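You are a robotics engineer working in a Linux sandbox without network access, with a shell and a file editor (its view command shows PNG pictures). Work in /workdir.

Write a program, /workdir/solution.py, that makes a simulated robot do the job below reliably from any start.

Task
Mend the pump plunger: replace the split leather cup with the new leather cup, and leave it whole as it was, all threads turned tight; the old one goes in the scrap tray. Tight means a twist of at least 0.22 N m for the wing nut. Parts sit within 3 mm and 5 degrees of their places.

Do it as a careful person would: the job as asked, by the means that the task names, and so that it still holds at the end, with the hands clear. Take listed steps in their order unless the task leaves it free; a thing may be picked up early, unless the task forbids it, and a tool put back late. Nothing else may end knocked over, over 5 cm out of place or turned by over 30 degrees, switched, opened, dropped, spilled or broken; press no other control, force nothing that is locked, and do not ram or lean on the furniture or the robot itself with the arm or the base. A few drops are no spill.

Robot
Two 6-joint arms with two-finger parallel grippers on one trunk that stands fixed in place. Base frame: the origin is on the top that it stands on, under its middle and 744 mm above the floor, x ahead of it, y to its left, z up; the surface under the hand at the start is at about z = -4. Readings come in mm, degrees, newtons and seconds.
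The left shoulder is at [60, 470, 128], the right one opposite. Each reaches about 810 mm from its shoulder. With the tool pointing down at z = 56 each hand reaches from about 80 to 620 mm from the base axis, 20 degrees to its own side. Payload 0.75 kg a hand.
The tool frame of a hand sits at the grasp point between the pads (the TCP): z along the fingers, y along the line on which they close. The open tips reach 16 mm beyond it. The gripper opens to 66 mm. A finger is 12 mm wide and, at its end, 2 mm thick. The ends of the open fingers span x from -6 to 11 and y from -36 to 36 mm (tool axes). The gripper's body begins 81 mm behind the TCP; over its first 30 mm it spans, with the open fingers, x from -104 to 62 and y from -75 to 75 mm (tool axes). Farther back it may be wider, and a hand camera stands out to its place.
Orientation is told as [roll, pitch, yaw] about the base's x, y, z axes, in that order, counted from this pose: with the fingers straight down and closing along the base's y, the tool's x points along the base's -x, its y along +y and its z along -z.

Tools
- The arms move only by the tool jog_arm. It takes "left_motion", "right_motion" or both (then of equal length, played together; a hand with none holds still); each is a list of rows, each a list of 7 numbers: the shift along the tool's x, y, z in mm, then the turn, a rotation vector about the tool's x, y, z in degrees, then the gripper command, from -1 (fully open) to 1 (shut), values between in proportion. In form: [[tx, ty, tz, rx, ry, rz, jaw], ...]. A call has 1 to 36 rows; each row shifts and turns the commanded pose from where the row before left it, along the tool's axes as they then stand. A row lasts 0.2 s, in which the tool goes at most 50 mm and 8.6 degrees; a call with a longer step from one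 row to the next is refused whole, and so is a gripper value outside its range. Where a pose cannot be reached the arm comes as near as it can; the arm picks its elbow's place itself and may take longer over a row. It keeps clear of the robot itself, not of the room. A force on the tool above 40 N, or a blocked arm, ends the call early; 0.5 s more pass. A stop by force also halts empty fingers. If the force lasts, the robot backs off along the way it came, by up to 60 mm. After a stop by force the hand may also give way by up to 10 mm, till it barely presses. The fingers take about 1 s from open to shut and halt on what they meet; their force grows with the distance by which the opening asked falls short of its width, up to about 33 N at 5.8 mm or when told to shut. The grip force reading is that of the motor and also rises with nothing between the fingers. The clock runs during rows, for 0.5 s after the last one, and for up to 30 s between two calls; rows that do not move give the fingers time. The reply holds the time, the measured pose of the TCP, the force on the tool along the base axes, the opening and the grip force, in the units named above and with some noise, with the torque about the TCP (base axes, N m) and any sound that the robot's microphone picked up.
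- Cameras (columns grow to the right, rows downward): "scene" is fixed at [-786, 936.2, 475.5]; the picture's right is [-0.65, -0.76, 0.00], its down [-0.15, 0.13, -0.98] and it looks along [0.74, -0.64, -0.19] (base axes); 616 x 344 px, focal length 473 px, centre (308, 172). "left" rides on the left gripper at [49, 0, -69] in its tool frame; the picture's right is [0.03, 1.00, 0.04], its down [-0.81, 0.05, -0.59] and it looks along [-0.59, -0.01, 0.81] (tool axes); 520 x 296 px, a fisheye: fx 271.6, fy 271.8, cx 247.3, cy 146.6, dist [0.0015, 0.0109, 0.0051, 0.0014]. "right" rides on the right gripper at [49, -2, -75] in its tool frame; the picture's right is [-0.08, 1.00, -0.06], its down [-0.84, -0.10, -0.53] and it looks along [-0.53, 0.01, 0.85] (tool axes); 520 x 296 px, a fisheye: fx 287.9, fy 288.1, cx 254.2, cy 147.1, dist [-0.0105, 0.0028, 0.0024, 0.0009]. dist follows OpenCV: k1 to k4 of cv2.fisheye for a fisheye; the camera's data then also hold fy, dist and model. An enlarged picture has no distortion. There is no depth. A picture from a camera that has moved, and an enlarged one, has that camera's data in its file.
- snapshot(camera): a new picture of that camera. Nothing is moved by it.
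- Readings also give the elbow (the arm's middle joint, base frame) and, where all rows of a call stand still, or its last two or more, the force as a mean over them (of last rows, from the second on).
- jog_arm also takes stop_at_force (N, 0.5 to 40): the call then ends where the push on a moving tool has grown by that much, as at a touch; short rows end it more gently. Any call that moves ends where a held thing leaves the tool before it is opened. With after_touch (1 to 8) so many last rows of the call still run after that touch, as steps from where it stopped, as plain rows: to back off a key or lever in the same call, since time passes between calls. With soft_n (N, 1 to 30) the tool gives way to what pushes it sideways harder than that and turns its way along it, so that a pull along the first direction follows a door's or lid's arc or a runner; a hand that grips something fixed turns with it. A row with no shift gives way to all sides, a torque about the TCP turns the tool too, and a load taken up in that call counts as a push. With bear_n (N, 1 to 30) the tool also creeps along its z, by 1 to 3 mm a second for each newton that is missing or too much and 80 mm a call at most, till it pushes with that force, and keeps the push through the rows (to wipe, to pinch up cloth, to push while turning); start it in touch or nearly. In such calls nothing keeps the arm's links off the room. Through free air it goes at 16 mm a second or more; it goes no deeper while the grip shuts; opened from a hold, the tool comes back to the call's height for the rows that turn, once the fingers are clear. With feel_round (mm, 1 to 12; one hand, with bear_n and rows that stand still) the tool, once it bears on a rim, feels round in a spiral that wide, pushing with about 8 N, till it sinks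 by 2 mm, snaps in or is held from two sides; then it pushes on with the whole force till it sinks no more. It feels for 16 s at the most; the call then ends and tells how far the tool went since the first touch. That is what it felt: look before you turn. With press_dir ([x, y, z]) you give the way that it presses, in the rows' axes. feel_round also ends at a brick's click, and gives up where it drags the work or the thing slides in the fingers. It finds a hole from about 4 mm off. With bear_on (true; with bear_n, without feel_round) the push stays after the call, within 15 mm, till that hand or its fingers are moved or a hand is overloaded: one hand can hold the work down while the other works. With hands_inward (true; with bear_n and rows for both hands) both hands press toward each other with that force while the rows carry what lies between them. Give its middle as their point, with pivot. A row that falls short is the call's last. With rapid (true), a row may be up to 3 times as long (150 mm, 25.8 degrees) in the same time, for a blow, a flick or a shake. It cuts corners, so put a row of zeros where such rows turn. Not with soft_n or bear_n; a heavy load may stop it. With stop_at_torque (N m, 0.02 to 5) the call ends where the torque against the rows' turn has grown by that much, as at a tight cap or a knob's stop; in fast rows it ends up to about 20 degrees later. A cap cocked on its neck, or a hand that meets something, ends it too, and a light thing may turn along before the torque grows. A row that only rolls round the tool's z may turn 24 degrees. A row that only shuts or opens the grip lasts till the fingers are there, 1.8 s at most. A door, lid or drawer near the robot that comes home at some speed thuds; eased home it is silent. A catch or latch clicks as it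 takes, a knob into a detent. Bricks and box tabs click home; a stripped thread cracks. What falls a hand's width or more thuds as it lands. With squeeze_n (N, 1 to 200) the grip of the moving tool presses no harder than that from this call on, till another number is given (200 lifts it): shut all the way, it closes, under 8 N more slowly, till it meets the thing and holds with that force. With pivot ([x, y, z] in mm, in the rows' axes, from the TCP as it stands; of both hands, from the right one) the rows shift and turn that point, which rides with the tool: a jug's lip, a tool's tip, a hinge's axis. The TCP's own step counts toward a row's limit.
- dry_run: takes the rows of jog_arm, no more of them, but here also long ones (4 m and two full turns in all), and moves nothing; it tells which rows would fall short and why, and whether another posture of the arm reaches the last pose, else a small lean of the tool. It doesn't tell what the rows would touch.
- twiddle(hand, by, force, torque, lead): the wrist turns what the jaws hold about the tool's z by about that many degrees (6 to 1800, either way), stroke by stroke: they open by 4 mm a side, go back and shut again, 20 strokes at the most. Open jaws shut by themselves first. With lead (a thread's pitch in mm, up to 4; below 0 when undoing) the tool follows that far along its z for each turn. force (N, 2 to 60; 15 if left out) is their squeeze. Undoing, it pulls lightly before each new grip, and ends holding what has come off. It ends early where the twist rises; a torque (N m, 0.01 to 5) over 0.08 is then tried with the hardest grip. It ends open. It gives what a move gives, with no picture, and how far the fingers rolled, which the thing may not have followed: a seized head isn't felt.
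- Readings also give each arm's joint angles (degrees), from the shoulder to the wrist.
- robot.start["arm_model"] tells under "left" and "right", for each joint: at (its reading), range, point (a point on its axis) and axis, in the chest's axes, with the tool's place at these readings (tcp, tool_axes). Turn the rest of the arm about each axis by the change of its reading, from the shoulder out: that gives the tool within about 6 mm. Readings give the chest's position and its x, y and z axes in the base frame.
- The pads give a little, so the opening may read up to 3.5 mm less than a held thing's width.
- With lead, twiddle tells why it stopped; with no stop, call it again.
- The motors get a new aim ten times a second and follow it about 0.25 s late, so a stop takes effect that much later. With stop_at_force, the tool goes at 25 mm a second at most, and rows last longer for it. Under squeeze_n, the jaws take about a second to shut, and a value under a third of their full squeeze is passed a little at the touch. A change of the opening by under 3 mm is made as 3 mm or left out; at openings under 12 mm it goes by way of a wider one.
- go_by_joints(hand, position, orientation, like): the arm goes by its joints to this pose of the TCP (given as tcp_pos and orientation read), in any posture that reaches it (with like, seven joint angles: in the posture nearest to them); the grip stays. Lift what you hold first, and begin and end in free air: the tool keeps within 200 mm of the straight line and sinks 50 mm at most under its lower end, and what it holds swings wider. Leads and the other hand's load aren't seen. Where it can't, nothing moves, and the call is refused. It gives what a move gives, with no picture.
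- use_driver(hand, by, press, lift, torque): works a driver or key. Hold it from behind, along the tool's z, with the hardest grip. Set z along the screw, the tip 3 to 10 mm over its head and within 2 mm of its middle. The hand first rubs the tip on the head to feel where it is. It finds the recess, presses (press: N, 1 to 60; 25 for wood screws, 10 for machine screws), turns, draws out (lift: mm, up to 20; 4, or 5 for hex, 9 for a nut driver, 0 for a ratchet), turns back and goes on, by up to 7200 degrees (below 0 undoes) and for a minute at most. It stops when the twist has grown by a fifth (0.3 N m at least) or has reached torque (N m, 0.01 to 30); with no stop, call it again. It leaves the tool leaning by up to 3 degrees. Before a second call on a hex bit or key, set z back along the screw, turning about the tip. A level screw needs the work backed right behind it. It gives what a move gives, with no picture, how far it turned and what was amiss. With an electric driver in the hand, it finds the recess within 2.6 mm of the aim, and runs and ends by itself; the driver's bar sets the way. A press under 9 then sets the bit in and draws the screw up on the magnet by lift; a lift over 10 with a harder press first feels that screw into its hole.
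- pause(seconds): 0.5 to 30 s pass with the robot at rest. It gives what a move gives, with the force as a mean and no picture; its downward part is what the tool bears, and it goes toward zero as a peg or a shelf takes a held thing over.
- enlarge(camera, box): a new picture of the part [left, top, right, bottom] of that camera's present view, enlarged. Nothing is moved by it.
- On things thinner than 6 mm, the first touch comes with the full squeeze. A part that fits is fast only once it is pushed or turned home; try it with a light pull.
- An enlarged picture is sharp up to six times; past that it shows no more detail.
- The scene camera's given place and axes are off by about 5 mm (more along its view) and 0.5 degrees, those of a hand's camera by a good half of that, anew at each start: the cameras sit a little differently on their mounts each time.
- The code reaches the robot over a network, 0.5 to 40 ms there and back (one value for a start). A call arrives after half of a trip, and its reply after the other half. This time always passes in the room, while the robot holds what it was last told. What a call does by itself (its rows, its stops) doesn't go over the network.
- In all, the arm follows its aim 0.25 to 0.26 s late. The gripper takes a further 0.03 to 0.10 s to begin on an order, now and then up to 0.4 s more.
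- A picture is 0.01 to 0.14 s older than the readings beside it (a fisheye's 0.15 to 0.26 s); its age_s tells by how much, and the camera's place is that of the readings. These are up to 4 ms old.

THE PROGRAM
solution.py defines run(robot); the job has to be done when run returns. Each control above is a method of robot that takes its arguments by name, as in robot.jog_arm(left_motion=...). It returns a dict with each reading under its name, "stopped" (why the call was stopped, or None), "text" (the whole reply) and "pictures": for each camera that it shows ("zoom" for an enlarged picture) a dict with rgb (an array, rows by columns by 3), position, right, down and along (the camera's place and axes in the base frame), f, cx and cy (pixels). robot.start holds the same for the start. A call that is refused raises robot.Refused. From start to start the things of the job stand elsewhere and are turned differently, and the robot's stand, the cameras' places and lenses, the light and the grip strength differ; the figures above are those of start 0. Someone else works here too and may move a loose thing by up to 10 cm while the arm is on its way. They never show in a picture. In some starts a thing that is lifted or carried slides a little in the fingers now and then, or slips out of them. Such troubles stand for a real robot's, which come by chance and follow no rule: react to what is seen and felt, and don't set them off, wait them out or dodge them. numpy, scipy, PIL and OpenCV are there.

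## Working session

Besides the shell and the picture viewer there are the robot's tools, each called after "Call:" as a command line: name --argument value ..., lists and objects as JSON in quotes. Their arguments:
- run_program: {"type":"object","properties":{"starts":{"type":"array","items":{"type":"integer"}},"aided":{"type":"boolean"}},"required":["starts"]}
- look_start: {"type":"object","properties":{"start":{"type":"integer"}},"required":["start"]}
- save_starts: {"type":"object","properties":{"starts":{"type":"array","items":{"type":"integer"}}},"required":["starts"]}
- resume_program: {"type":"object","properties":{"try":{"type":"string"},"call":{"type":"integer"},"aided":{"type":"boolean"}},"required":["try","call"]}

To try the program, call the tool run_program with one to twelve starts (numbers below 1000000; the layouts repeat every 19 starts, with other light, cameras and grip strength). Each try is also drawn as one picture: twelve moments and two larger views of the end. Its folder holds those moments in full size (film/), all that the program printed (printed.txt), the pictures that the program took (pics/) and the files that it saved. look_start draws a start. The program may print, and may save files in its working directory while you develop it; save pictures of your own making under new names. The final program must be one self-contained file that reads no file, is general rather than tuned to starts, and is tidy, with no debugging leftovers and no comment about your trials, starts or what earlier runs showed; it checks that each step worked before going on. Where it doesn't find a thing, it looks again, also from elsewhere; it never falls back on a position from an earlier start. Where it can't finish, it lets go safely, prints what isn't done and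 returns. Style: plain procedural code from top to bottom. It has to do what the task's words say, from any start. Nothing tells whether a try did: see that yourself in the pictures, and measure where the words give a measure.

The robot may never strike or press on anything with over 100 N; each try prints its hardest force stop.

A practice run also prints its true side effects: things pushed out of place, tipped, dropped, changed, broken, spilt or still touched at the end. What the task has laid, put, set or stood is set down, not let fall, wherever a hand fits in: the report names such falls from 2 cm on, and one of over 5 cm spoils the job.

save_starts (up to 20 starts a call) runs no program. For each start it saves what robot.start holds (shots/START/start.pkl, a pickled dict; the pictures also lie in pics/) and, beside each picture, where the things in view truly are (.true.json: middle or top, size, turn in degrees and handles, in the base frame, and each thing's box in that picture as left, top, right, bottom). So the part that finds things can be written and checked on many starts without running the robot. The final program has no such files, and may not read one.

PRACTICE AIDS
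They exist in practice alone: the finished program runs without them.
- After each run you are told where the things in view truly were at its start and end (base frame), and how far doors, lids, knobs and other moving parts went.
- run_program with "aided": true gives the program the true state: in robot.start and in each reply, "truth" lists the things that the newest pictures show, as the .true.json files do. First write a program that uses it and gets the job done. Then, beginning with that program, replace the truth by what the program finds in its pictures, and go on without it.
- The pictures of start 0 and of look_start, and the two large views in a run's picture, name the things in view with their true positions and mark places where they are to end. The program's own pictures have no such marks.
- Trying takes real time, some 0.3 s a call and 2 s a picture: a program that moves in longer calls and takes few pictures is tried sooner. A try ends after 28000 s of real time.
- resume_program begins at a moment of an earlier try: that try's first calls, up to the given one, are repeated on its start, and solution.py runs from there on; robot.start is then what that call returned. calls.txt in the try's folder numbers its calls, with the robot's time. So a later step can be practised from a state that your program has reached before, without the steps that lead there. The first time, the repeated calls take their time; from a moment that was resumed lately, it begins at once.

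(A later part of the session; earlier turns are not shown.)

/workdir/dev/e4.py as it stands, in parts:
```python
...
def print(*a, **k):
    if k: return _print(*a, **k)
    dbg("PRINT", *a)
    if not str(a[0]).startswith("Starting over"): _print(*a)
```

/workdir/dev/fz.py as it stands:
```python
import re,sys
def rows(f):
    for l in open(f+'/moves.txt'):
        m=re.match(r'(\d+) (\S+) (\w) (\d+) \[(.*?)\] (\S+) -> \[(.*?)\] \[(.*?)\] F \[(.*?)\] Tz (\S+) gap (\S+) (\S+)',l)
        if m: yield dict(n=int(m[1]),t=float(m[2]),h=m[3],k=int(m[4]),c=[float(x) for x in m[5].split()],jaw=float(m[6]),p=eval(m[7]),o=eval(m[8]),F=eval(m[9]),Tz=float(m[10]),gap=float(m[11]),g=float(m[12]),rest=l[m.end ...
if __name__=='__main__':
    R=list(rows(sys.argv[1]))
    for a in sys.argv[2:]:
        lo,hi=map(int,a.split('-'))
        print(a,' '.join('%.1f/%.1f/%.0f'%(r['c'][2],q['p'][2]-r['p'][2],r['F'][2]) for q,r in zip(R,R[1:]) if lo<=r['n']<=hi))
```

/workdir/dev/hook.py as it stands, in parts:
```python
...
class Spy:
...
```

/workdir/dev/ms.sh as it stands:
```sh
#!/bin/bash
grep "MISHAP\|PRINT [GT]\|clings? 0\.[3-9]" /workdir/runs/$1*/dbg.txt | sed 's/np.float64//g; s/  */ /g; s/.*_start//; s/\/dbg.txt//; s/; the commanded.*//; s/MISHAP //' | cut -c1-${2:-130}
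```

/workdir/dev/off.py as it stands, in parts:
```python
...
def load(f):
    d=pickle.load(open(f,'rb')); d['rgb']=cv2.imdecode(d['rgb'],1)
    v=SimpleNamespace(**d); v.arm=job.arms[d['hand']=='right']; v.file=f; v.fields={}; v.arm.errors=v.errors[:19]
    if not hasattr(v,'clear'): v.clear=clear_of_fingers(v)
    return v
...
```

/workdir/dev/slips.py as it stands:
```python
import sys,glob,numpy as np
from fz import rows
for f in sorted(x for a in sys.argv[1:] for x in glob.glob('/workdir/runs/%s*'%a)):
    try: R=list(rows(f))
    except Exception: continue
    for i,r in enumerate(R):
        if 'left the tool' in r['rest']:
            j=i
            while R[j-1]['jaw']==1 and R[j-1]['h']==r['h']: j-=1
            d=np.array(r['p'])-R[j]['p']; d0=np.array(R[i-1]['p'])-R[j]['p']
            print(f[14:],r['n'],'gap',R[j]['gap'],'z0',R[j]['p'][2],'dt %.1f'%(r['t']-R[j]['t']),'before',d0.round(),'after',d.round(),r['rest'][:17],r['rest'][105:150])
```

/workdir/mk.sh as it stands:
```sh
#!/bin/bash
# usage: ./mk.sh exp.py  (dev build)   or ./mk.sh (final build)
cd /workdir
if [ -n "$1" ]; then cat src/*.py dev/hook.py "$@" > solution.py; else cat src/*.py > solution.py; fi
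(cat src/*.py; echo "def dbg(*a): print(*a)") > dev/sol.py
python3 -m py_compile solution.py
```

```bash
cd /workdir && cat dev/hook.py dev/e4.py dev/e8.py dev/e6.py; cat dev/off.py; ls dev; ls runs | tail -30
```

```text
# ======== dev hooks
import pickle, time, traceback, copy
np.set_printoptions(precision=2, suppress=True, linewidth=220)
def dbg(*a):
    with open("dbg.txt", "a") as f: print("[%d %.0f]" % (Spy.n, job.reading.get("time", 0) if hasattr(job,"reading") else 0), *a, file=f)
class Spy:
    n = 0; truth = None; nview = 0
    def __init__(s, robot):
        s.r = robot; s.start = robot.start; s.Refused = robot.Refused; Spy.truth = robot.start.get("truth")
    def __getattr__(s, name):
        def f(**kw):
            r = getattr(s.r, name)(**kw); Spy.n += 1
            if r.get("truth"): Spy.truth = r["truth"]
            if name not in ("enlarge", "snapshot", "dry_run"):
                h = "left" if "left_motion" in kw or kw.get("hand") == "left" else "right"
                odd = [l for l in r["text"].split("\n") if not l.startswith(("left_", "right_", "chest", "time", "left joints allow", "right joints allow", "stops so far"))]
                with open("moves.txt", "a") as o:
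                    m = np.array(kw.get(h + "_motion", np.zeros((1, 7))))
                    print(Spy.n, r["time"], h[0], len(m), m.sum(0)[:6].round(1), round(m[-1, 6],2), "->", r[h + "_tcp_pos"], r[h + "_orientation"], "F", r[h + "_wrist_force"], "Tz", r[h + "_torque"][2], "gap", r[h + "_finger_gap"], r[h + "_grip_force"], *odd, file=o)
                if odd: dbg("ODD", odd)
            return r
        return f
_look = look
def look(arm, at, radius):
    v = _look(arm, at, radius)
    v.n = Spy.n
    d = {k: x for k, x in vars(v).items() if k not in ("arm", "clear")}
    d.update(hand=arm.name, errors=arm.errors.copy(), truth=Spy.truth, tool=true_pose(arm), at=np.array(at), bench=getattr(job,"bench",None), scale=getattr(job,"scale",None))
    d["rgb"] = cv2.imencode(".png", v.rgb)[1]
    pickle.dump(d, open("v%04d.pkl" % Spy.n, "wb"))
    return v
def truth(name):
    return [t for t in Spy.truth or [] if t["name"] == name]
def szoom(p, w=40):
    sc = job.first["pictures"]["scene"]
    d = np.array(p) - sc["position"]; z = d @ sc["along"]
    u, v = sc["cx"] + sc["f"] * (d @ sc["right"]) / z, sc["cy"] + sc["f"] * (d @ sc["down"]) / z
    return job.robot.enlarge(camera="scene", box=[u - w, v - w * .55, u + w, v + w * .55])
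def begin(robot):
    job.robot = Spy(robot); job.reading = job.first = robot.start
    pickle.dump(dict(robot.start), open("start.pkl", "wb"))
    job.arms = [make_arm("left"), make_arm("right")]
def save_state(name):
    d = {k: v for k, v in vars(job).items() if k not in ("robot",)}
    for v in job.views: v.fields = {}
    pickle.dump((d, Spy.n, Spy.truth), open("state_%s.pkl" % name, "wb")); dbg("STATE", name, Spy.n)
def load_state(robot, f):
    d, n, t = pickle.load(open(f, "rb")); vars(job).update(d); job.robot = Spy(robot); Spy.n = n; Spy.truth = t
    pickle.dump(dict(job.first), open("start.pkl", "wb"))
def all_truth():
    import glob
    T = {}
    for f in sorted(glob.glob("v*.pkl")):
        for t in pickle.load(open(f, "rb"))["truth"] or []:
            n = t["name"]
            if n == "leather cup" and t["centre"][2] < 30: n = "new"
            T.setdefault(n, t)
    return T
def observer(other, nut):
    h = heading(nut - other.points[0]); d = np.array([np.cos(np.radians(h)), np.sin(np.radians(h)), 0])
    move(other, leaning(nut - 250 * d + 0 * UP, h, 30), 5)
def stage(name): save_state(name)
_run = run
def run(robot):
    job.first = robot.start
    pickle.dump(dict(robot.start), open("start.pkl", "wb"))
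    try: _run(Spy(robot))
    except Exception: print(traceback.format_exc()[-400:])
    dbg("END")
_print = print
def print(*a, **k):
    if k: return _print(*a, **k)
    dbg("PRINT", *a)
    if not str(a[0]).startswith("Starting over"): _print(*a)
def stage(name): pass
def run(robot):
    job.first = robot.start; pickle.dump(dict(robot.start), open("start.pkl", "wb"))
    vars(job).update(robot=Spy(robot), reading=robot.start, bench=-4.0, foot=np.zeros(3), clutter=[])
    job.arms = [make_arm("left"), make_arm("right")]
    rng = np.random.default_rng(int(robot.start["pictures"]["left"]["rgb"].sum()))
    try:
        new = SimpleNamespace(name="new cup", shape="cup", seat=0)
        get_bearings(new); arm = job.worker
        names = ["lower cup", "spacer", "upper cup", "follower", "collar", "wing nut"]
        stack = [SimpleNamespace(name=name, shape=shape, seat=seat, rise=0.0, place="rod", pose=frame(on_rod(seat))) for name, (shape, seat) in zip(names, STACK)]
        job.parts += stack
        for part in stack[::-1]:
            (unscrew if part.shape == "nut" else take_off)(arm, part)
            at = free_place(part, [(arm, 0)])[0]; t = rng.uniform(-.15, 1); d = (at - job.foot) * [1, 1, 0]
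            if t > 0:
                rise(arm); move(arm, frame(t * d) @ true_pose(arm), 8)
            arm.held = None; part.place = "bench"; part.pose = frame(at); arm.jaw = max(-1, 1 - (width(part) + 5) / 33)
            step = np.r_[(t > 0) * 12 * d / length(d) @ true_pose(arm)[:3, :3], 0, 0, 0]
            job.reading = job.robot.jog_arm(**{arm.name + "_motion": [[*step, 1.0]] * 2 + [[*step, arm.jaw]] + [[0] * 6 + [arm.jaw]] * 8})
            dbg("DROP", part.name, round(t * length(d)))
            open_to(arm, OPENING)
        park(arm); n = Spy.n
        job.robot.snapshot(camera="scene"); T = {(t["name"], *t["centre"]): t for t in Spy.truth}
        for a in job.arms: sweep(a, STATIONS)
        import glob
        for f in glob.glob("v*.pkl"):
            if int(f[1:5]) > n: T.update({(t["name"], *t["centre"]): t for t in pickle.load(open(f, "rb"))["truth"]})
        job.T = [t for t in T.values() if max(t["size"]) < 70]; job.rounds = []
        for t in job.T:
            if t["tilt"] > 5 or t["centre"][2] > 25:
                n = Spy.n
                next(look_round([on_bench(np.array(t["centre"])) + np.r_[rng.uniform(-60, 60, 2), 0]]), None)
                job.rounds.append((t, n, Spy.n))
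    except Exception: print(traceback.format_exc()[-200:])
    save_state("dropped")
def stage(name): pass
def run(robot):
    load_state(robot, "/workdir/runs/030_start51/state_mishap369.pkl")
    job.reading = robot.start
    arm, helper = job.arms; part = arm.held; arm.held = None; part.pose = frame(on_rod(part.seat)); arm.jaw = -0.29; part.place = "rod"
    global open_to
    _o = open_to
    def open_to(a, w):
        _o(a, w)
        if a is helper and w < 60: szoom(on_rod(120), 100)
    bring(part, "bench")
    is_on_rod(arm, job.parts[3])
_r6 = run
def run(robot):
    try: _r6(robot)
    except Exception: print(traceback.format_exc()[-300:])
# offline helpers: load saved views
import pickle,glob,sys,os,time
import numpy as np, cv2
from types import SimpleNamespace
np.set_printoptions(precision=2,suppress=True,linewidth=220)
import sol
from sol import *
def start(folder):
    vars(job).clear()
    job.reading=job.first=pickle.load(open(folder+'/start.pkl','rb'))
    job.arms=[make_arm('left'),make_arm('right')]
    job.bench=-4.;job.views=[];job.matches=[]
def load(f):
    d=pickle.load(open(f,'rb')); d['rgb']=cv2.imdecode(d['rgb'],1)
    v=SimpleNamespace(**d); v.arm=job.arms[d['hand']=='right']; v.file=f; v.fields={}; v.arm.errors=v.errors[:19]
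    if not hasattr(v,'clear'): v.clear=clear_of_fingers(v)
    return v
def views(folder): return [load(f) for f in sorted(glob.glob(folder+'/v*.pkl'))]
def things(V):
    T={}
    for v in V:
        for t in v.truth or []:
            n=t['name']
            if n=='leather cup' and t['centre'][2]<30: n='new'
            T.setdefault(n,t)
    return T
def mont(ims,n,out='pics/m7.png',size=None):
    if size: ims=[cv2.resize(i,size,interpolation=cv2.INTER_AREA) for i in ims]
    h=max(i.shape[0] for i in ims);w=max(i.shape[1] for i in ims)
    W=np.zeros((h*((len(ims)+n-1)//n),w*n,3),'u1')
    for k,i in enumerate(ims): W[h*(k//n):h*(k//n)+i.shape[0],w*(k%n):w*(k%n)+i.shape[1]]=i if i.ndim==3 else i[...,None]
    cv2.imwrite(out,W[...,::-1])
def label(im,s):
    im=np.ascontiguousarray(im); cv2.putText(im,str(s),(4,16),0,.5,(0,0,0),3); cv2.putText(im,str(s),(4,16),0,.5,(0,255,255),1); return im

def draw(v,items,k=1):
    im=cv2.resize(v.rgb,None,fx=k,fy=k,interpolation=cv2.INTER_CUBIC)
    for (o,p),c in zip(items,[(0,255,0),(255,0,0),(0,128,255),(255,255,0)]):
        s=o(v,p)
        for q in project(v,carry(p,s[:,0])): cv2.circle(im,tuple(np.round(((q+.5)*k-.5)*16).astype(int)),10,c,-1,cv2.LINE_AA,4)
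    return im
def hi(f):
    start(f); E,job.bench,fs,T=pickle.load(open(f+'/calhi.pkl','rb')); job.views=[load(x) for x in fs]
    for a,e in zip(job.arms,E): a.errors=e
    for v in job.views: v.pose=place_view(v,v.arm.errors)
    return T
a1.py
a2.py
ba.py
ba1.pkl
ba10.pkl
ba9.pkl
cases.py
e1.py
e2.py
e3.py
e4.py
e5.py
e6.py
e7.py
e8.py
ed.py
fitm.py
fz.py
hook.py
keep.pkl
kin.py
lay.py
lib0.py
mont.py
ms.sh
off.py
sfm.py
sfm1.pkl
sfm10.pkl
sfm9.pkl
show.py
slips.py
sol.py
t1.py
t10.py
t11.py
t12.py
t13.py
t14.py
t15.py
t16.py
t17.py
t18.py
t19.py
t2.py
t20.py
t21.py
t22.py
t3.py
t4.py
t5.py
t6.py
t7.py
t8.py
t9.py
tl.sh
025_start46
026_start46
027_start46
028_start46
029_start46
030_start51
030_start52
030_start53
030_start54
030_start55
030_start56
030_start57
030_start58
030_start59
030_start65
030_start66
030_start69
031_start51
032_start51
033_start51
034_start51
035_start51
036_start57
036_start60
036_start61
036_start62
036_start63
036_start64
036_start67
036_start68
```

```bash
cd /workdir && ./mk.sh dev/e4.py && echo ok
```

```text
ok
```

Call:
run_program --starts '[70,71,72,73,74,75,76,77,78,79,80,81]' --aided true

```text
start 70: the program ran to its end; ended at 1180 s after 954 calls; force stops 0; side effects: none; picture: runs/037_start70/film.png
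truly, at the start (base frame, mm): leather cup middle [120.0, 89.0, 85.0], turned -93.0 degrees; brass spacer middle [120.0, 89.0, 101.0], turned -93.0 degrees; leather cup middle [18.0, 181.0, 4.0], turned -17.0 degrees; brass follower middle [120.0, 89.0, 121.0], turned -93.0 degrees; steel collar middle [120.0, 89.0, 132.0], turned -93.0 degrees; wing nut middle [120.0, 89.0, 147.0], turned -93.0 degrees; split leather cup middle [120.0, 89.0, 106.0], turned -93.0 degrees; scrap top [164.0, -215.0, 0.0], turned -104.0 degrees; plunger leaflet middle [320.0, 88.0, 121.0], turned -82.0 degrees; shed mug middle [540.0, -540.0, 48.0], turned 11.0 degrees; scrap tray middle [164.0, -215.0, 8.0], turned -104.0 degrees
truly, at the end (base frame, mm): leather cup middle [120.0, 89.0, 85.0], turned -93.0 degrees; brass spacer middle [120.0, 89.0, 101.0], turned -93.0 degrees; leather cup middle [120.0, 89.0, 106.0], turned -23.0 degrees; brass follower middle [119.0, 89.0, 121.0], turned -89.0 degrees; steel collar middle [120.0, 89.0, 132.0], turned -90.0 degrees; wing nut middle [120.0, 89.0, 147.0], turned -124.0 degrees; split leather cup middle [163.0, -219.0, 7.0], turned 48.0 degrees; scrap top [164.0, -215.0, 0.0], turned -104.0 degrees; scrap tray middle [164.0, -215.0, 8.0], turned -104.0 degrees; plunger leaflet middle [320.0, 88.0, 121.0], turned -82.0 degrees; shed mug middle [540.0, -540.0, 48.0], turned 11.0 degrees

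start 71: the program ran to its end; ended at 1124 s after 935 calls; force stops 0; side effects: none; picture: runs/037_start71/film.png
truly, at the start (base frame, mm): leather cup middle [261.0, 42.0, 85.0], turned -90.0 degrees; leather cup middle [311.0, 125.0, 3.0], turned -17.0 degrees; brass follower middle [261.0, 42.0, 120.0], turned -90.0 degrees; steel collar middle [261.0, 42.0, 132.0], turned -90.0 degrees; wing nut middle [261.0, 42.0, 148.0], turned -12.0 degrees; split leather cup middle [261.0, 42.0, 105.0], turned -90.0 degrees; scrap top [127.0, -130.0, -1.0], turned -118.0 degrees; plunger leaflet middle [502.0, -79.0, 127.0], turned -87.0 degrees; scrap tray middle [127.0, -130.0, 7.0], turned -118.0 degrees
truly, at the end (base frame, mm): leather cup middle [261.0, 41.0, 85.0], turned -91.0 degrees; leather cup middle [261.0, 41.0, 105.0], turned -42.0 degrees; brass follower middle [261.0, 41.0, 120.0], turned -93.0 degrees; steel collar middle [261.0, 41.0, 132.0], turned -93.0 degrees; wing nut middle [261.0, 42.0, 147.0], turned -89.0 degrees; split leather cup middle [128.0, -132.0, 6.0], turned 125.0 degrees; scrap top [127.0, -130.0, -1.0], turned -118.0 degrees; scrap tray middle [127.0, -130.0, 7.0], turned -118.0 degrees

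start 72: the program ran to its end; ended at 1144 s after 1013 calls; force stops 0; side effects: none; picture: runs/037_start72/film.png
truly, at the start (base frame, mm): leather cup middle [108.0, -71.0, 93.0], turned 89.0 degrees; brass spacer middle [108.0, -71.0, 110.0], turned 89.0 degrees; leather cup middle [9.0, -146.0, 4.0], turned 107.0 degrees; brass follower middle [108.0, -71.0, 131.0], turned 89.0 degrees; steel collar middle [108.0, -71.0, 144.0], turned 89.0 degrees; wing nut middle [108.0, -71.0, 160.0], turned 89.0 degrees; split leather cup middle [108.0, -71.0, 115.0], turned 89.0 degrees; scrap top [193.0, 135.0, 1.0], turned 100.0 degrees
truly, at the end (base frame, mm): leather cup middle [108.0, -71.0, 93.0], turned 89.0 degrees; brass spacer middle [108.0, -71.0, 110.0], turned 89.0 degrees; leather cup middle [108.0, -71.0, 115.0], turned 10.0 degrees; brass follower middle [108.0, -72.0, 131.0], turned 88.0 degrees; steel collar middle [108.0, -72.0, 144.0], turned 85.0 degrees; wing nut middle [108.0, -71.0, 160.0], turned -126.0 degrees; split leather cup middle [193.0, 138.0, 9.0], turned 65.0 degrees; scrap top [196.0, 136.0, 1.0], turned 100.0 degrees; scrap tray middle [196.0, 136.0, 9.0], turned 100.0 degrees

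start 73: the program ran to its end; ended at 1256 s after 1131 calls; force stops 0; side effects: none; picture: runs/037_start73/film.png
truly, at the start (base frame, mm): leather cup middle [142.0, 113.0, 3.0], turned -90.0 degrees; brass spacer middle [244.0, 147.0, 102.0], turned -91.0 degrees; leather cup middle [244.0, 147.0, 107.0], turned -91.0 degrees; brass follower middle [244.0, 147.0, 122.0], turned -91.0 degrees; steel collar middle [244.0, 147.0, 134.0], turned -91.0 degrees; wing nut middle [244.0, 147.0, 151.0], turned -14.0 degrees; split leather cup middle [244.0, 147.0, 86.0], turned -91.0 degrees; scrap top [211.0, -141.0, -1.0], turned -80.0 degrees; plunger leaflet middle [505.0, 12.0, 132.0], turned -103.0 degrees
truly, at the end (base frame, mm): leather cup middle [243.0, 148.0, 86.0], turned -1.0 degrees; brass spacer middle [244.0, 147.0, 102.0], turned -91.0 degrees; leather cup middle [243.0, 147.0, 107.0], turned -91.0 degrees; brass follower middle [243.0, 147.0, 122.0], turned -106.0 degrees; steel collar middle [244.0, 147.0, 134.0], turned -90.0 degrees; wing nut middle [244.0, 147.0, 149.0], turned -117.0 degrees; split leather cup middle [208.0, -144.0, 7.0], turned -120.0 degrees; scrap top [211.0, -141.0, -1.0], turned -80.0 degrees; scrap tray middle [211.0, -141.0, 7.0], turned -80.0 degrees

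start 74: the program ran to its end; ended at 978 s after 820 calls; force stops 0; side effects: none; picture: runs/037_start74/film.png
truly, at the start (base frame, mm): leather cup middle [246.0, 51.0, 93.0], turned -86.0 degrees; leather cup middle [170.0, 154.0, 5.0], turned 145.0 degrees; brass follower middle [246.0, 51.0, 132.0], turned -86.0 degrees; steel collar middle [246.0, 51.0, 144.0], turned -86.0 degrees; wing nut middle [246.0, 51.0, 161.0], turned -158.0 degrees; split leather cup middle [246.0, 51.0, 116.0], turned -86.0 degrees; scrap top [302.0, -110.0, 1.0], turned -111.0 degrees; scrap tray middle [302.0, -110.0, 9.0], turned -111.0 degrees; plunger leaflet middle [491.0, -23.0, 127.0], turned -87.0 degrees
truly, at the end (base frame, mm): leather cup middle [246.0, 51.0, 93.0], turned -86.0 degrees; leather cup middle [245.0, 51.0, 115.0], turned 169.0 degrees; brass follower middle [246.0, 51.0, 131.0], turned -100.0 degrees; steel collar middle [245.0, 51.0, 144.0], turned -87.0 degrees; wing nut middle [246.0, 51.0, 160.0], turned -144.0 degrees; split leather cup middle [298.0, -113.0, 9.0], turned -110.0 degrees; scrap top [302.0, -110.0, 1.0], turned -111.0 degrees; scrap tray middle [302.0, -110.0, 9.0], turned -111.0 degrees

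start 75: the program ran to its end; ended at 841 s after 735 calls; force stops 0; side effects: none; picture: runs/037_start75/film.png
truly, at the start (base frame, mm): leather cup middle [317.0, 176.0, 8.0], turned 84.0 degrees; brass spacer middle [266.0, 39.0, 119.0], turned -88.0 degrees; leather cup middle [266.0, 39.0, 124.0], turned -88.0 degrees; brass follower middle [266.0, 39.0, 141.0], turned -88.0 degrees; steel collar middle [266.0, 39.0, 155.0], turned -88.0 degrees; wing nut middle [266.0, 39.0, 172.0], turned -88.0 degrees; split leather cup middle [266.0, 39.0, 101.0], turned -88.0 degrees; scrap top [141.0, -131.0, 3.0], turned -114.0 degrees; plunger leaflet middle [538.0, -25.0, 138.0], turned -94.0 degrees; scrap tray middle [141.0, -131.0, 12.0], turned -114.0 degrees
truly, at the end (base frame, mm): leather cup middle [267.0, 38.0, 138.0], turned 83.0 degrees; brass spacer middle [76.0, 235.0, 9.0], turned -159.0 degrees; leather cup middle [244.0, 261.0, 8.0], turned 6.0 degrees; brass follower middle [131.0, 150.0, 8.0], turned -144.0 degrees; steel collar middle [160.0, 249.0, 4.0], turned -84.0 degrees; wing nut middle [215.0, 177.0, 11.0], turned 59.0 degrees; split leather cup middle [140.0, -129.0, 12.0], turned -129.0 degrees; scrap top [141.0, -131.0, 3.0], turned -114.0 degrees; scrap tray middle [141.0, -131.0, 12.0], turned -114.0 degrees
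Giving up: the new cup is nowhere to be seen. Not done: build up the plunger with the new cup; turn the wing nut tight.

start 76: the program ran to its end; ended at 1396 s after 1226 calls; force stops 0; side effects: none; picture: runs/037_start76/film.png
truly, at the start (base frame, mm): leather cup middle [121.0, 127.0, 4.0], turned -16.0 degrees; leather cup middle [207.0, -36.0, 113.0], turned -91.0 degrees; brass follower middle [207.0, -36.0, 129.0], turned -91.0 degrees; steel collar middle [207.0, -36.0, 141.0], turned -91.0 degrees; wing nut middle [207.0, -36.0, 157.0], turned 32.0 degrees; split leather cup middle [207.0, -36.0, 91.0], turned -91.0 degrees; scrap top [156.0, -165.0, 0.0], turned -71.0 degrees; scrap tray middle [156.0, -165.0, 8.0], turned -71.0 degrees; plunger leaflet middle [489.0, -58.0, 124.0], turned -82.0 degrees
truly, at the end (base frame, mm): leather cup middle [207.0, -36.0, 91.0], turned -20.0 degrees; leather cup middle [207.0, -36.0, 113.0], turned -86.0 degrees; brass follower middle [206.0, -36.0, 128.0], turned -85.0 degrees; steel collar middle [207.0, -36.0, 141.0], turned -84.0 degrees; wing nut middle [207.0, -36.0, 157.0], turned 159.0 degrees; split leather cup middle [161.0, -165.0, 8.0], turned -116.0 degrees; scrap top [156.0, -165.0, 0.0], turned -71.0 degrees; scrap tray middle [156.0, -165.0, 8.0], turned -71.0 degrees

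start 77: the program ran to its end; ended at 1303 s after 1200 calls; force stops 0; side effects: none; picture: runs/037_start77/film.png
truly, at the start (base frame, mm): leather cup middle [229.0, 146.0, 7.0], turned -176.0 degrees; brass spacer middle [222.0, -11.0, 109.0], turned -86.0 degrees; leather cup middle [222.0, -11.0, 114.0], turned -86.0 degrees; brass follower middle [222.0, -11.0, 129.0], turned -86.0 degrees; steel collar middle [222.0, -11.0, 141.0], turned -86.0 degrees; wing nut middle [222.0, -11.0, 158.0], turned -70.0 degrees; split leather cup middle [222.0, -11.0, 92.0], turned -86.0 degrees; scrap top [128.0, -164.0, 3.0], turned -95.0 degrees; plunger leaflet middle [463.0, 5.0, 132.0], turned -80.0 degrees; scrap tray middle [128.0, -164.0, 11.0], turned -95.0 degrees
truly, at the end (base frame, mm): leather cup middle [222.0, -11.0, 92.0], turned 149.0 degrees; brass spacer middle [222.0, -11.0, 109.0], turned -86.0 degrees; leather cup middle [222.0, -11.0, 114.0], turned -86.0 degrees; brass follower middle [222.0, -11.0, 129.0], turned -86.0 degrees; steel collar middle [222.0, -11.0, 141.0], turned -85.0 degrees; wing nut middle [222.0, -11.0, 157.0], turned -96.0 degrees; split leather cup middle [129.0, -167.0, 11.0], turned -82.0 degrees; scrap top [128.0, -164.0, 3.0], turned -95.0 degrees; scrap tray middle [128.0, -164.0, 11.0], turned -95.0 degrees

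start 78: the program ran to its end; ended at 1016 s after 868 calls; force stops 0; side effects: none; picture: runs/037_start78/film.png
truly, at the start (base frame, mm): leather cup middle [273.0, 59.0, 88.0], turned -90.0 degrees; leather cup middle [244.0, 164.0, -1.0], turned 86.0 degrees; brass follower middle [273.0, 59.0, 127.0], turned -90.0 degrees; steel collar middle [273.0, 59.0, 139.0], turned -90.0 degrees; wing nut middle [273.0, 59.0, 156.0], turned -90.0 degrees; split leather cup middle [273.0, 59.0, 110.0], turned -90.0 degrees; scrap top [338.0, -215.0, -5.0], turned -83.0 degrees; scrap tray middle [338.0, -215.0, 3.0], turned -83.0 degrees; plunger leaflet middle [531.0, 182.0, 116.0], turned -73.0 degrees
truly, at the end (base frame, mm): leather cup middle [273.0, 59.0, 88.0], turned -90.0 degrees; brass spacer middle [273.0, 59.0, 105.0], turned -90.0 degrees; leather cup middle [273.0, 60.0, 110.0], turned -65.0 degrees; brass follower middle [273.0, 59.0, 126.0], turned 179.0 degrees; steel collar middle [272.0, 59.0, 139.0], turned -91.0 degrees; wing nut middle [273.0, 59.0, 155.0], turned -3.0 degrees; split leather cup middle [339.0, -214.0, 3.0], turned -43.0 degrees; scrap top [338.0, -215.0, -5.0], turned -83.0 degrees; scrap tray middle [338.0, -215.0, 3.0], turned -83.0 degrees; plunger leaflet middle [531.0, 182.0, 116.0], turned -73.0 degrees

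start 79: the program ran to its end; ended at 995 s after 834 calls; force stops 0; side effects: none; picture: runs/037_start79/film.png
truly, at the start (base frame, mm): leather cup middle [155.0, -121.0, 94.0], turned 97.0 degrees; brass spacer middle [155.0, -121.0, 112.0], turned 97.0 degrees; leather cup middle [293.0, -157.0, 1.0], turned -160.0 degrees; brass follower middle [155.0, -121.0, 135.0], turned 97.0 degrees; steel collar middle [155.0, -121.0, 148.0], turned 97.0 degrees; wing nut middle [155.0, -121.0, 165.0], turned 97.0 degrees; split leather cup middle [155.0, -121.0, 118.0], turned 97.0 degrees; scrap top [257.0, 117.0, -4.0], turned 104.0 degrees
truly, at the end (base frame, mm): leather cup middle [155.0, -120.0, 94.0], turned 97.0 degrees; brass spacer middle [155.0, -120.0, 112.0], turned 97.0 degrees; leather cup middle [155.0, -120.0, 118.0], turned -103.0 degrees; brass follower middle [155.0, -121.0, 135.0], turned 98.0 degrees; steel collar middle [154.0, -121.0, 148.0], turned 97.0 degrees; wing nut middle [155.0, -121.0, 165.0], turned 138.0 degrees; split leather cup middle [257.0, 116.0, 5.0], turned 96.0 degrees; scrap top [257.0, 117.0, -4.0], turned 104.0 degrees; scrap tray middle [257.0, 117.0, 6.0], turned 104.0 degrees

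start 80: the program ran to its end; ended at 1289 s after 1166 calls; force stops 0; side effects: none; picture: runs/037_start80/film.png
truly, at the start (base frame, mm): leather cup middle [263.0, 216.0, 7.0], turned 112.0 degrees; leather cup middle [306.0, 42.0, 116.0], turned -95.0 degrees; brass follower middle [306.0, 42.0, 131.0], turned -95.0 degrees; steel collar middle [306.0, 42.0, 144.0], turned -95.0 degrees; wing nut middle [306.0, 42.0, 160.0], turned -95.0 degrees; split leather cup middle [306.0, 42.0, 94.0], turned -95.0 degrees; scrap top [253.0, -218.0, 3.0], turned -91.0 degrees; scrap tray middle [253.0, -218.0, 11.0], turned -91.0 degrees; plunger leaflet middle [574.0, 82.0, 129.0], turned -83.0 degrees
truly, at the end (base frame, mm): leather cup middle [306.0, 42.0, 94.0], turned 127.0 degrees; brass spacer middle [306.0, 41.0, 111.0], turned -93.0 degrees; leather cup middle [305.0, 42.0, 116.0], turned -94.0 degrees; brass follower middle [305.0, 42.0, 131.0], turned -90.0 degrees; steel collar middle [306.0, 42.0, 144.0], turned -93.0 degrees; wing nut middle [306.0, 42.0, 160.0], turned 108.0 degrees; split leather cup middle [252.0, -219.0, 11.0], turned -139.0 degrees; scrap top [253.0, -218.0, 3.0], turned -91.0 degrees; scrap tray middle [253.0, -218.0, 11.0], turned -91.0 degrees

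start 81: the program ran to its end; ended at 1174 s after 987 calls; force stops 0; side effects: none; picture: runs/037_start81/film.png
truly, at the start (base frame, mm): leather cup middle [139.0, -55.0, 92.0], turned 84.0 degrees; leather cup middle [259.0, -151.0, 4.0], turned -12.0 degrees; brass follower middle [139.0, -55.0, 130.0], turned 84.0 degrees; steel collar middle [139.0, -55.0, 143.0], turned 84.0 degrees; wing nut middle [139.0, -55.0, 159.0], turned 84.0 degrees; split leather cup middle [139.0, -55.0, 114.0], turned 84.0 degrees; scrap top [291.0, 93.0, 0.0], turned 63.0 degrees; scrap tray middle [291.0, 93.0, 8.0], turned 63.0 degrees
truly, at the end (base frame, mm): leather cup middle [139.0, -55.0, 92.0], turned 84.0 degrees; leather cup middle [139.0, -56.0, 114.0], turned 9.0 degrees; brass follower middle [140.0, -55.0, 130.0], turned 81.0 degrees; steel collar middle [139.0, -55.0, 143.0], turned 81.0 degrees; wing nut middle [139.0, -55.0, 159.0], turned -114.0 degrees; split leather cup middle [292.0, 95.0, 8.0], turned 61.0 degrees; scrap top [291.0, 93.0, 0.0], turned 63.0 degrees; scrap tray middle [291.0, 93.0, 8.0], turned 63.0 degrees
```

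```bash
cd /workdir; dev/ms.sh 037 | cut -c1-200; grep -v "creep" runs/037_start75/dbg.txt | tail -32 | cut -c1-220
```

```text
70:[369 509] clings? 0.77
70:[423 578] clings? 0.39
70:[718 884] collar rod stopped in row 6 (left hand): the held thing left the tool
71:[319 418] clings? 0.61
71:[379 489] clings? 0.32
71:[527 662] new cup rod the new cup is not where it was
72:[829 904] wing nut rod the wing nut does not go down the rod
75:[606 721] new cup rod stopped in row 5 (left hand): the held thing left the tool
75:[733 833] PRINT Giving up: the new cup is nowhere to be seen. Not done: build up the plunger with the new cup; turn the wing nu
76:[527 630] lower cup tray the lower cup does not sit in the fingers as it should
79:[451 574] new cup rod the new cup is not where it was
80:[792 882] upper cup rod the upper cup is not where it was
81:[418 517] upper cup tray the upper cup is not where it was
81:[797 916] wing nut rod stopped in row 7 (right hand): the held thing left the tool
[688 801] search new cup [(array([  63., -100.,    4.]), np.float64(0.19)), (array([  61., -196.,    4.]), np.float64(0.13)), (array([  51., -130.,    4.]), np.float64(0.13))]
[688 801] search new cup [(array([ 135., -110.,    5.]), np.float64(0.2)), (array([ 126., -142.,    5.]), np.float64(0.2)), (array([128., -91.,   5.]), np.float64(0.17))]
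[688 801] search new cup [(array([ 450., -211.,   -5.]), np.float64(0.19)), (array([458., -54.,   2.]), np.float64(0.19)), (array([ 459., -147.,    1.]), np.float64(0.18))]
[688 801] search new cup [(array([ 482., -148.,   -0.]), np.float64(0.24)), (array([ 560., -274.,   -4.]), np.float64(0.21)), (array([ 458., -146.,    2.]), np.float64(0.18))]
[688 801] search new cup [(array([-34.,  20.,  -3.]), np.float64(0.27)), (array([-15.,  29.,  -3.]), np.float64(0.27)), (array([-83.,  37.,  -2.]), np.float64(0.27))]
[688 801] search new cup [(array([246.,   9.,  -0.]), np.float64(0.22)), (array([238.,  -7.,   1.]), np.float64(0.19)), (array([ 136., -110.,    4.]), np.float64(0.17))]
[688 801] search new cup [(array([ 443., -116.,    1.]), np.float64(0.25)), (array([245.,  12.,  -1.]), np.float64(0.24)), (array([238.,  -7.,   2.]), np.float64(0.21))]
[688 801] search new cup [(array([ 461., -136.,   -1.]), np.float64(0.23)), (array([ 525., -112.,   -2.]), np.float64(0.15)), (array([458.,  -8.,   1.]), np.float64(0.15))]
[688 801] search new cup [(array([237., 245.,  -4.]), np.float64(0.32)), (array([260.,  88.,  -3.]), np.float64(0.24)), (array([259.,  70.,  -5.]), np.float64(0.18))]
[688 801] search new cup [(array([234., 244.,  -2.]), np.float64(0.3)), (array([246.,  82.,   1.]), np.float64(0.17)), (array([465.,  79.,   5.]), np.float64(0.15))]
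[733 833] search new cup [(array([-181., -531.,   -2.]), np.float64(0.22)), (array([-100., -453.,   -2.]), np.float64(0.21)), (array([-177., -511.,    2.]), np.float64(0.2))]
[733 833] search new cup [(array([  60., -393.,   -0.]), np.float64(0.14)), (array([ 201., -444.,   -5.]), np.float64(0.12)), (array([ 145., -367.,   -5.]), np.float64(0.12))]
[733 833] search new cup [(array([ 467., -324.,   -2.]), np.float64(0.17)), (array([ 461., -292.,    1.]), np.float64(0.12)), (array([ 452., -401.,    0.]), np.float64(0.12))]
[733 833] search new cup [(array([ 588., -459.,   -0.]), np.float64(0.18)), (array([ 450., -311.,   -3.]), np.float64(0.16)), (array([ 472., -298.,   -4.]), np.float64(0.13))]
[733 833] search new cup [(array([  63., -100.,    4.]), np.float64(0.19)), (array([  61., -196.,    4.]), np.float64(0.13)), (array([  51., -130.,    4.]), np.float64(0.13))]
[733 833] search new cup [(array([ 136., -110.,    4.]), np.float64(0.21)), (array([ 158., -135.,    3.]), np.float64(0.2)), (array([ 126., -142.,    5.]), np.float64(0.2))]
[733 833] search new cup [(array([ 186., -111.,   -4.]), np.float64(0.2)), (array([ 460., -133.,    4.]), np.float64(0.19)), (array([455., -54.,  -3.]), np.float64(0.16))]
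[733 833] search new cup [(array([ 482., -148.,   -0.]), np.float64(0.24)), (array([ 560., -274.,   -4.]), np.float64(0.21)), (array([ 458., -146.,    2.]), np.float64(0.18))]
[733 833] search new cup [(array([-11.,  10.,  -1.]), np.float64(0.18)), (array([-10., -11.,  -2.]), np.float64(0.17)), (array([42., -9.,  1.]), np.float64(0.15))]
[733 833] search new cup [(array([ 161., -136.,    1.]), np.float64(0.2)), (array([245.,  13.,  -2.]), np.float64(0.14)), (array([238.,  -6.,  -2.]), np.float64(0.12))]
[733 833] search new cup [(array([ 447., -133.,   -4.]), np.float64(0.24)), (array([238.,  -7.,  -2.]), np.float64(0.19)), (array([248.,  10.,  -5.]), np.float64(0.19))]
[733 833] search new cup [(array([ 460., -134.,    2.]), np.float64(0.26)), (array([477., -18.,  -2.]), np.float64(0.14)), (array([465.,  -6.,  -2.]), np.float64(0.12))]
[733 833] search new cup [(array([-29., 320.,  -1.]), np.float64(0.13)), (array([-52., 184.,  -3.]), np.float64(0.1)), (array([-130.,  241.,    4.]), np.float64(0.1))]
[733 833] search new cup [(array([236., 244.,  -3.]), np.float64(0.21)), (array([243.,  77.,   1.]), np.float64(0.19)), (array([259.,  70.,  -5.]), np.float64(0.18))]
[733 833] search new cup [(array([239., 243.,  -1.]), np.float64(0.2)), (array([251., 245.,  -0.]), np.float64(0.17)), (array([467.,  81.,   4.]), np.float64(0.16))]
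[733 833] search new cup [(array([514., 233.,   0.]), np.float64(0.14)), (array([559., 175.,  -3.]), np.float64(0.13)), (array([465., 169.,   2.]), np.float64(0.13))]
[733 833] search new cup [(array([-51., 450.,  -1.]), np.float64(0.24)), (array([-110.,  434.,   -4.]), np.float64(0.18)), (array([-65., 432.,  -0.]), np.float64(0.18))]
[733 833] search new cup [(array([224., 474.,   3.]), np.float64(0.22)), (array([ 62., 492.,  -3.]), np.float64(0.17)), (array([268., 327.,  -4.]), np.float64(0.15))]
[733 833] search new cup [(array([224., 477.,  -1.]), np.float64(0.18)), (array([191., 478.,  -2.]), np.float64(0.11)), (array([399., 456.,   5.]), np.float64(0.1))]
[733 833] search new cup [(array([629., 501.,   3.]), np.float64(0.19)), (array([517., 443.,  -4.]), np.float64(0.16)), (array([594., 495.,   0.]), np.float64(0.16))]
[733 833] PRINT Giving up: the new cup is nowhere to be seen. Not done: build up the plunger with the new cup; turn the wing nut tight.
[735 841] END
```

```bash
cd /workdir && grep -v "creep\|search" runs/037_start75/dbg.txt | tail -14 | cut -c1-220; grep "^60[0-9] " runs/037_start75/moves.txt | cut -c1-200; cat dev/show.py; ls runs/037_start75/v06[01]*
```

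```text
[568 668] laid 4.6 [ 140.66 -128.89    3.45] [ 0.06 -0.39 -4.91] 0.75
[582 690] tray [ 141.   -135.     -0.28] [ 141.86 -130.47   -0.28] 66 0.76
[582 690] pick_up new cup left [315.19 177.49  -0.28] [28.13] 300 0
[588 699] seen [314.92 177.24  -1.58] 0.77
[600 710] hold new cup [ 0.27 -0.2  20.  ] 0.7 was [ 0.98  0.   19.27] tilt [ 0.03 -1.73  0.  ] 0.73 gap 58.0 59.5
[602 712] hold new cup [ 0.26 -0.24 19.82] 0.66 was [ 0.27 -0.2  20.  ] tilt [-0.47  0.27  0.  ] 0.66 gap 58.0 59.5
[606 719] ODD ['stopped in row 5 (left hand): the held thing left the tool; the commanded pose is now the measured one']
[606 721] PRINT Starting over: stopped in row 5 (left hand): the held thing left the tool; the commanded pose is now the measured one
[606 721] MISHAP new cup rod stopped in row 5 (left hand): the held thing left the tool; the commanded pose is now the measured one
[606 721] STATE mishap606 606
[608 725] find_again new cup [264.24  40.63 188.38]
[610 726] on rod? new cup [ 1.56  0.66 40.09] [-1.1  -6.45  0.  ] 0.37
[733 833] PRINT Giving up: the new cup is nowhere to be seen. Not done: build up the plunger with the new cup; turn the wing nut tight.
[735 841] END
601 712.5 l 7 [ -6.8   1.2 -43.6  -0.4  -2.    0. ] 1.0 -> [317.9, 171.7, 47.0] [-0.5, 0.0, -60.9] F [-1.0, 1.7, -7.8] Tz 0.01 gap 58.0 5.4
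603 714.3 l 5 [  0.4   0.  -45.    0.    0.   -0. ] 1.0 -> [318.6, 171.8, 92.5] [-0.6, 0.2, -60.9] F [-1.3, 1.5, -9.3] Tz -0.01 gap 58.0 5.7
604 716.7 l 7 [   2.4    0.  -142.8   -0.1   -0.2   -0. ] 1.0 -> [318.2, 174.4, 235.4] [-0.6, -0.2, -61.0] F [-0.3, -0.7, -7.0] Tz 0.04 gap 57.7 5.9
605 718.9 l 8 [-100.7 -108.7    8.7    0.3    1.6    4.4] 1.0 -> [267.8, 36.9, 240.6] [-0.2, -0.4, -65.0] F [-9.0, 20.5, -12.2] Tz -0.05 gap 57.7 6.1
606 721.0 l 5 [ 6.3 -0.3 13.   0.7 -1.4  0.3] 1.0 -> [265.7, 38.4, 214.1] [-0.7, 0.0, -65.5] F [-3.1, 8.8, -5.4] Tz 0.01 gap 38.1 0.1 stopped in row 5 (left hand): the held thing left the tool; the co
607 723.6 l 2 [0. 0. 0. 0. 0. 0.] -1.0 -> [265.4, 38.7, 213.5] [-0.7, 0.1, -65.5] F [0.0, 0.0, -0.7] Tz 0.03 gap 66.0 0.0
608 724.8 l 3 [  0.2   0.1 -23.4   0.    0.1  -0. ] -1.0 -> [265.2, 39.9, 240.7] [-0.7, -0.6, -65.5] F [-9.8, 19.8, -11.8] Tz 0.01 gap 66.0 0.0
609 726.3 l 5 [ 2.8  0.1  8.4  0.1 -1.5 -0.2] -1.0 -> [266.3, 37.6, 219.4] [-0.7, -0.1, -65.5] F [10.0, -21.1, 9.2] Tz 0.01 gap 66.0 0.0
# show.py folder ncols size hand|all [from to [step]]
from off import *
f=sys.argv[1]; start(f); a=[int(x) for x in sys.argv[5:]]+[0,9999,1][len(sys.argv)-5:]
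V=[load(x) for x in sorted(glob.glob(f+'/v*.pkl')) if a[0]<=int(x[-8:-4])<=a[1]]
V=[v for v in V if sys.argv[4] in('all',v.hand)][::a[2]]
n=int(sys.argv[3]); mont([label(cv2.resize(v.rgb,(n,n),interpolation=cv2.INTER_AREA),v.n) for v in V],int(sys.argv[2]))
runs/037_start75/v0600.pkl
runs/037_start75/v0602.pkl
runs/037_start75/v0610.pkl
runs/037_start75/v0614.pkl
runs/037_start75/v0617.pkl
```

```bash
cd /workdir && python3 dev/show.py runs/037_start75 3 420 all 610 617
```

```text
(no output)
```

View /workdir/pics/m7.png

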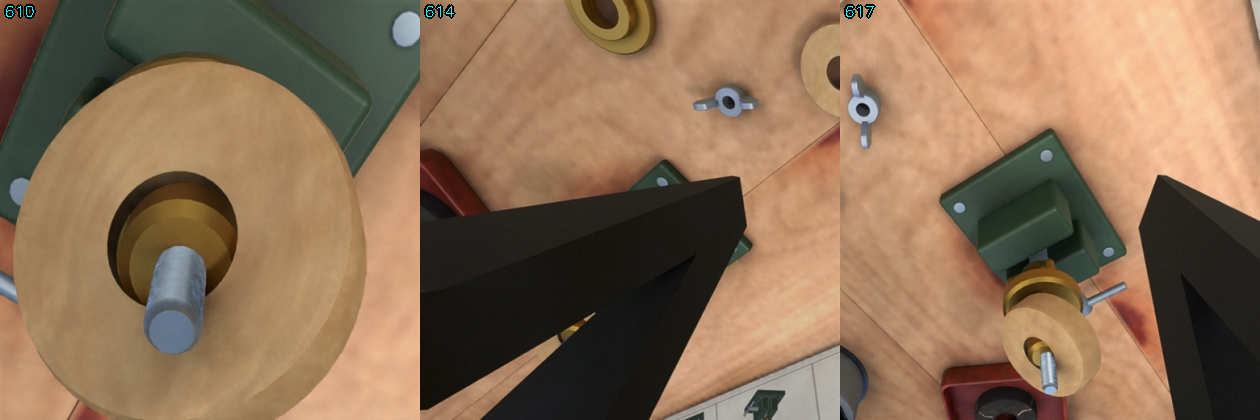

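```bash
cd /workdir && python3 dev/slips.py 03 | tail -22 | cut -c1-160; python3 - <<'E'
s=open('dev/e8.py').read()
s=s.replace('for t in Spy.truth}','for t in Spy.truth if "centre" in t}').replace('["truth"]})','["truth"] if "centre" in t})').replace('t["tilt"] > 5','t.get("tilt", 0) > 5').replace("rng.uniform(-.15, 1)","rng.uniform(-.05, 1)")
open('dev/e8.py','w').write(s)
import pickle
for t in pickle.load(open('runs/037_start75/v0610.pkl','rb'))['truth']: print(t)
E
./mk.sh dev/e8.py
```

```text
030_start54 300 gap 30.8 z0 135.6 dt 5.4 before [ 1.  1. 21.] after [ 0. -0. 28.] stopped in row 1  
030_start54 865 gap 30.8 z0 17.2 dt 4.5 before [-2.  3. 29.] after [-12.  -2. 194.] heard: thud stopp sured one
030_start65 777 gap 42.0 z0 18.7 dt 4.0 before [-1. -0. 28.] after [  2.   1. 111.] stopped in row 4  
030_start66 236 gap 26.6 z0 151.5 dt 3.1 before [-0. -1.  9.] after [-0. -2. 12.] stopped in row 1  
036_start63 243 gap 38.4 z0 180.5 dt 0.0 before [-0.  1.  8.] after [0. 0. 0.] stopped in row 1  
036_start63 256 gap 26.0 z0 155.6 dt 4.3 before [ 0. -0.  9.] after [ 3. -1. 47.] stopped in row 5  
037_start70 718 gap 24.8 z0 12.2 dt 2.1 before [0. 0. 0.] after [-0.  1. 29.] stopped in row 6  
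037_start75 606 gap 58.0 z0 20.6 dt 10.6 before [ -50. -133.  220.] after [ -52. -132.  194.] stopped in row 5  
037_start81 797 gap 42.8 z0 18.6 dt 2.3 before [0. 0. 0.] after [-0. -0. 29.] stopped in row 7  
{'name': 'leather cup', 'centre': [267.0, 38.0, 138.0], 'size': [59.0, 59.0, 17.0], 'yaw': 83.0, 'tilt': 40, 'foot_top_z': [104.0, 171.0]}
{'name': 'brass spacer', 'centre': [76.0, 235.0, 9.0], 'size': [48.0, 48.0, 19.0], 'yaw': -159.0, 'tilt': 0, 'foot_top_z': [-1.0, 18.0]}
{'name': 'leather cup', 'centre': [244.0, 261.0, 8.0], 'size': [59.0, 59.0, 17.0], 'yaw': 6.0, 'tilt': 0, 'foot_top_z': [-1.0, 16.0]}
{'name': 'brass follower', 'centre': [131.0, 150.0, 8.0], 'size': [53.0, 53.0, 17.0], 'yaw': -144.0, 'tilt': 0, 'foot_top_z': [-1.0, 16.0]}
{'name': 'steel collar', 'centre': [160.0, 249.0, 4.0], 'size': [29.0, 29.0, 10.0], 'yaw': -84.0, 'tilt': 0, 'foot_top_z': [-1.0, 9.0]}
{'name': 'wing nut', 'centre': [215.0, 177.0, 11.0], 'size': [47.0, 19.0, 25.0], 'yaw': 59.0, 'tilt': 0, 'foot_top_z': [-1.0, 24.0]}
{'name': 'split leather cup', 'centre': [140.0, -129.0, 12.0], 'size': [59.0, 59.0, 17.0], 'yaw': -129.0, 'tilt': 0, 'foot_top_z': [3.0, 20.0]}
{'name': 'scrap', 'top': [141.0, -131.0, 3.0], 'size': [118.0, 107.0], 'yaw': -114.0}
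{'name': 'scrap tray', 'centre': [141.0, -131.0, 12.0], 'size': [124.0, 113.0, 26.0], 'yaw': -114.0, 'tilt': 0, 'foot_top_z': [-1.0, 25.0]}
{'name': 'plunger leaflet', 'centre': [538.0, -25.0, 138.0], 'size': [439.0, 201.0, 277.0], 'yaw': -94.0, 'tilt': 0, 'foot_top_z': [-1.0, 276.0]}
```

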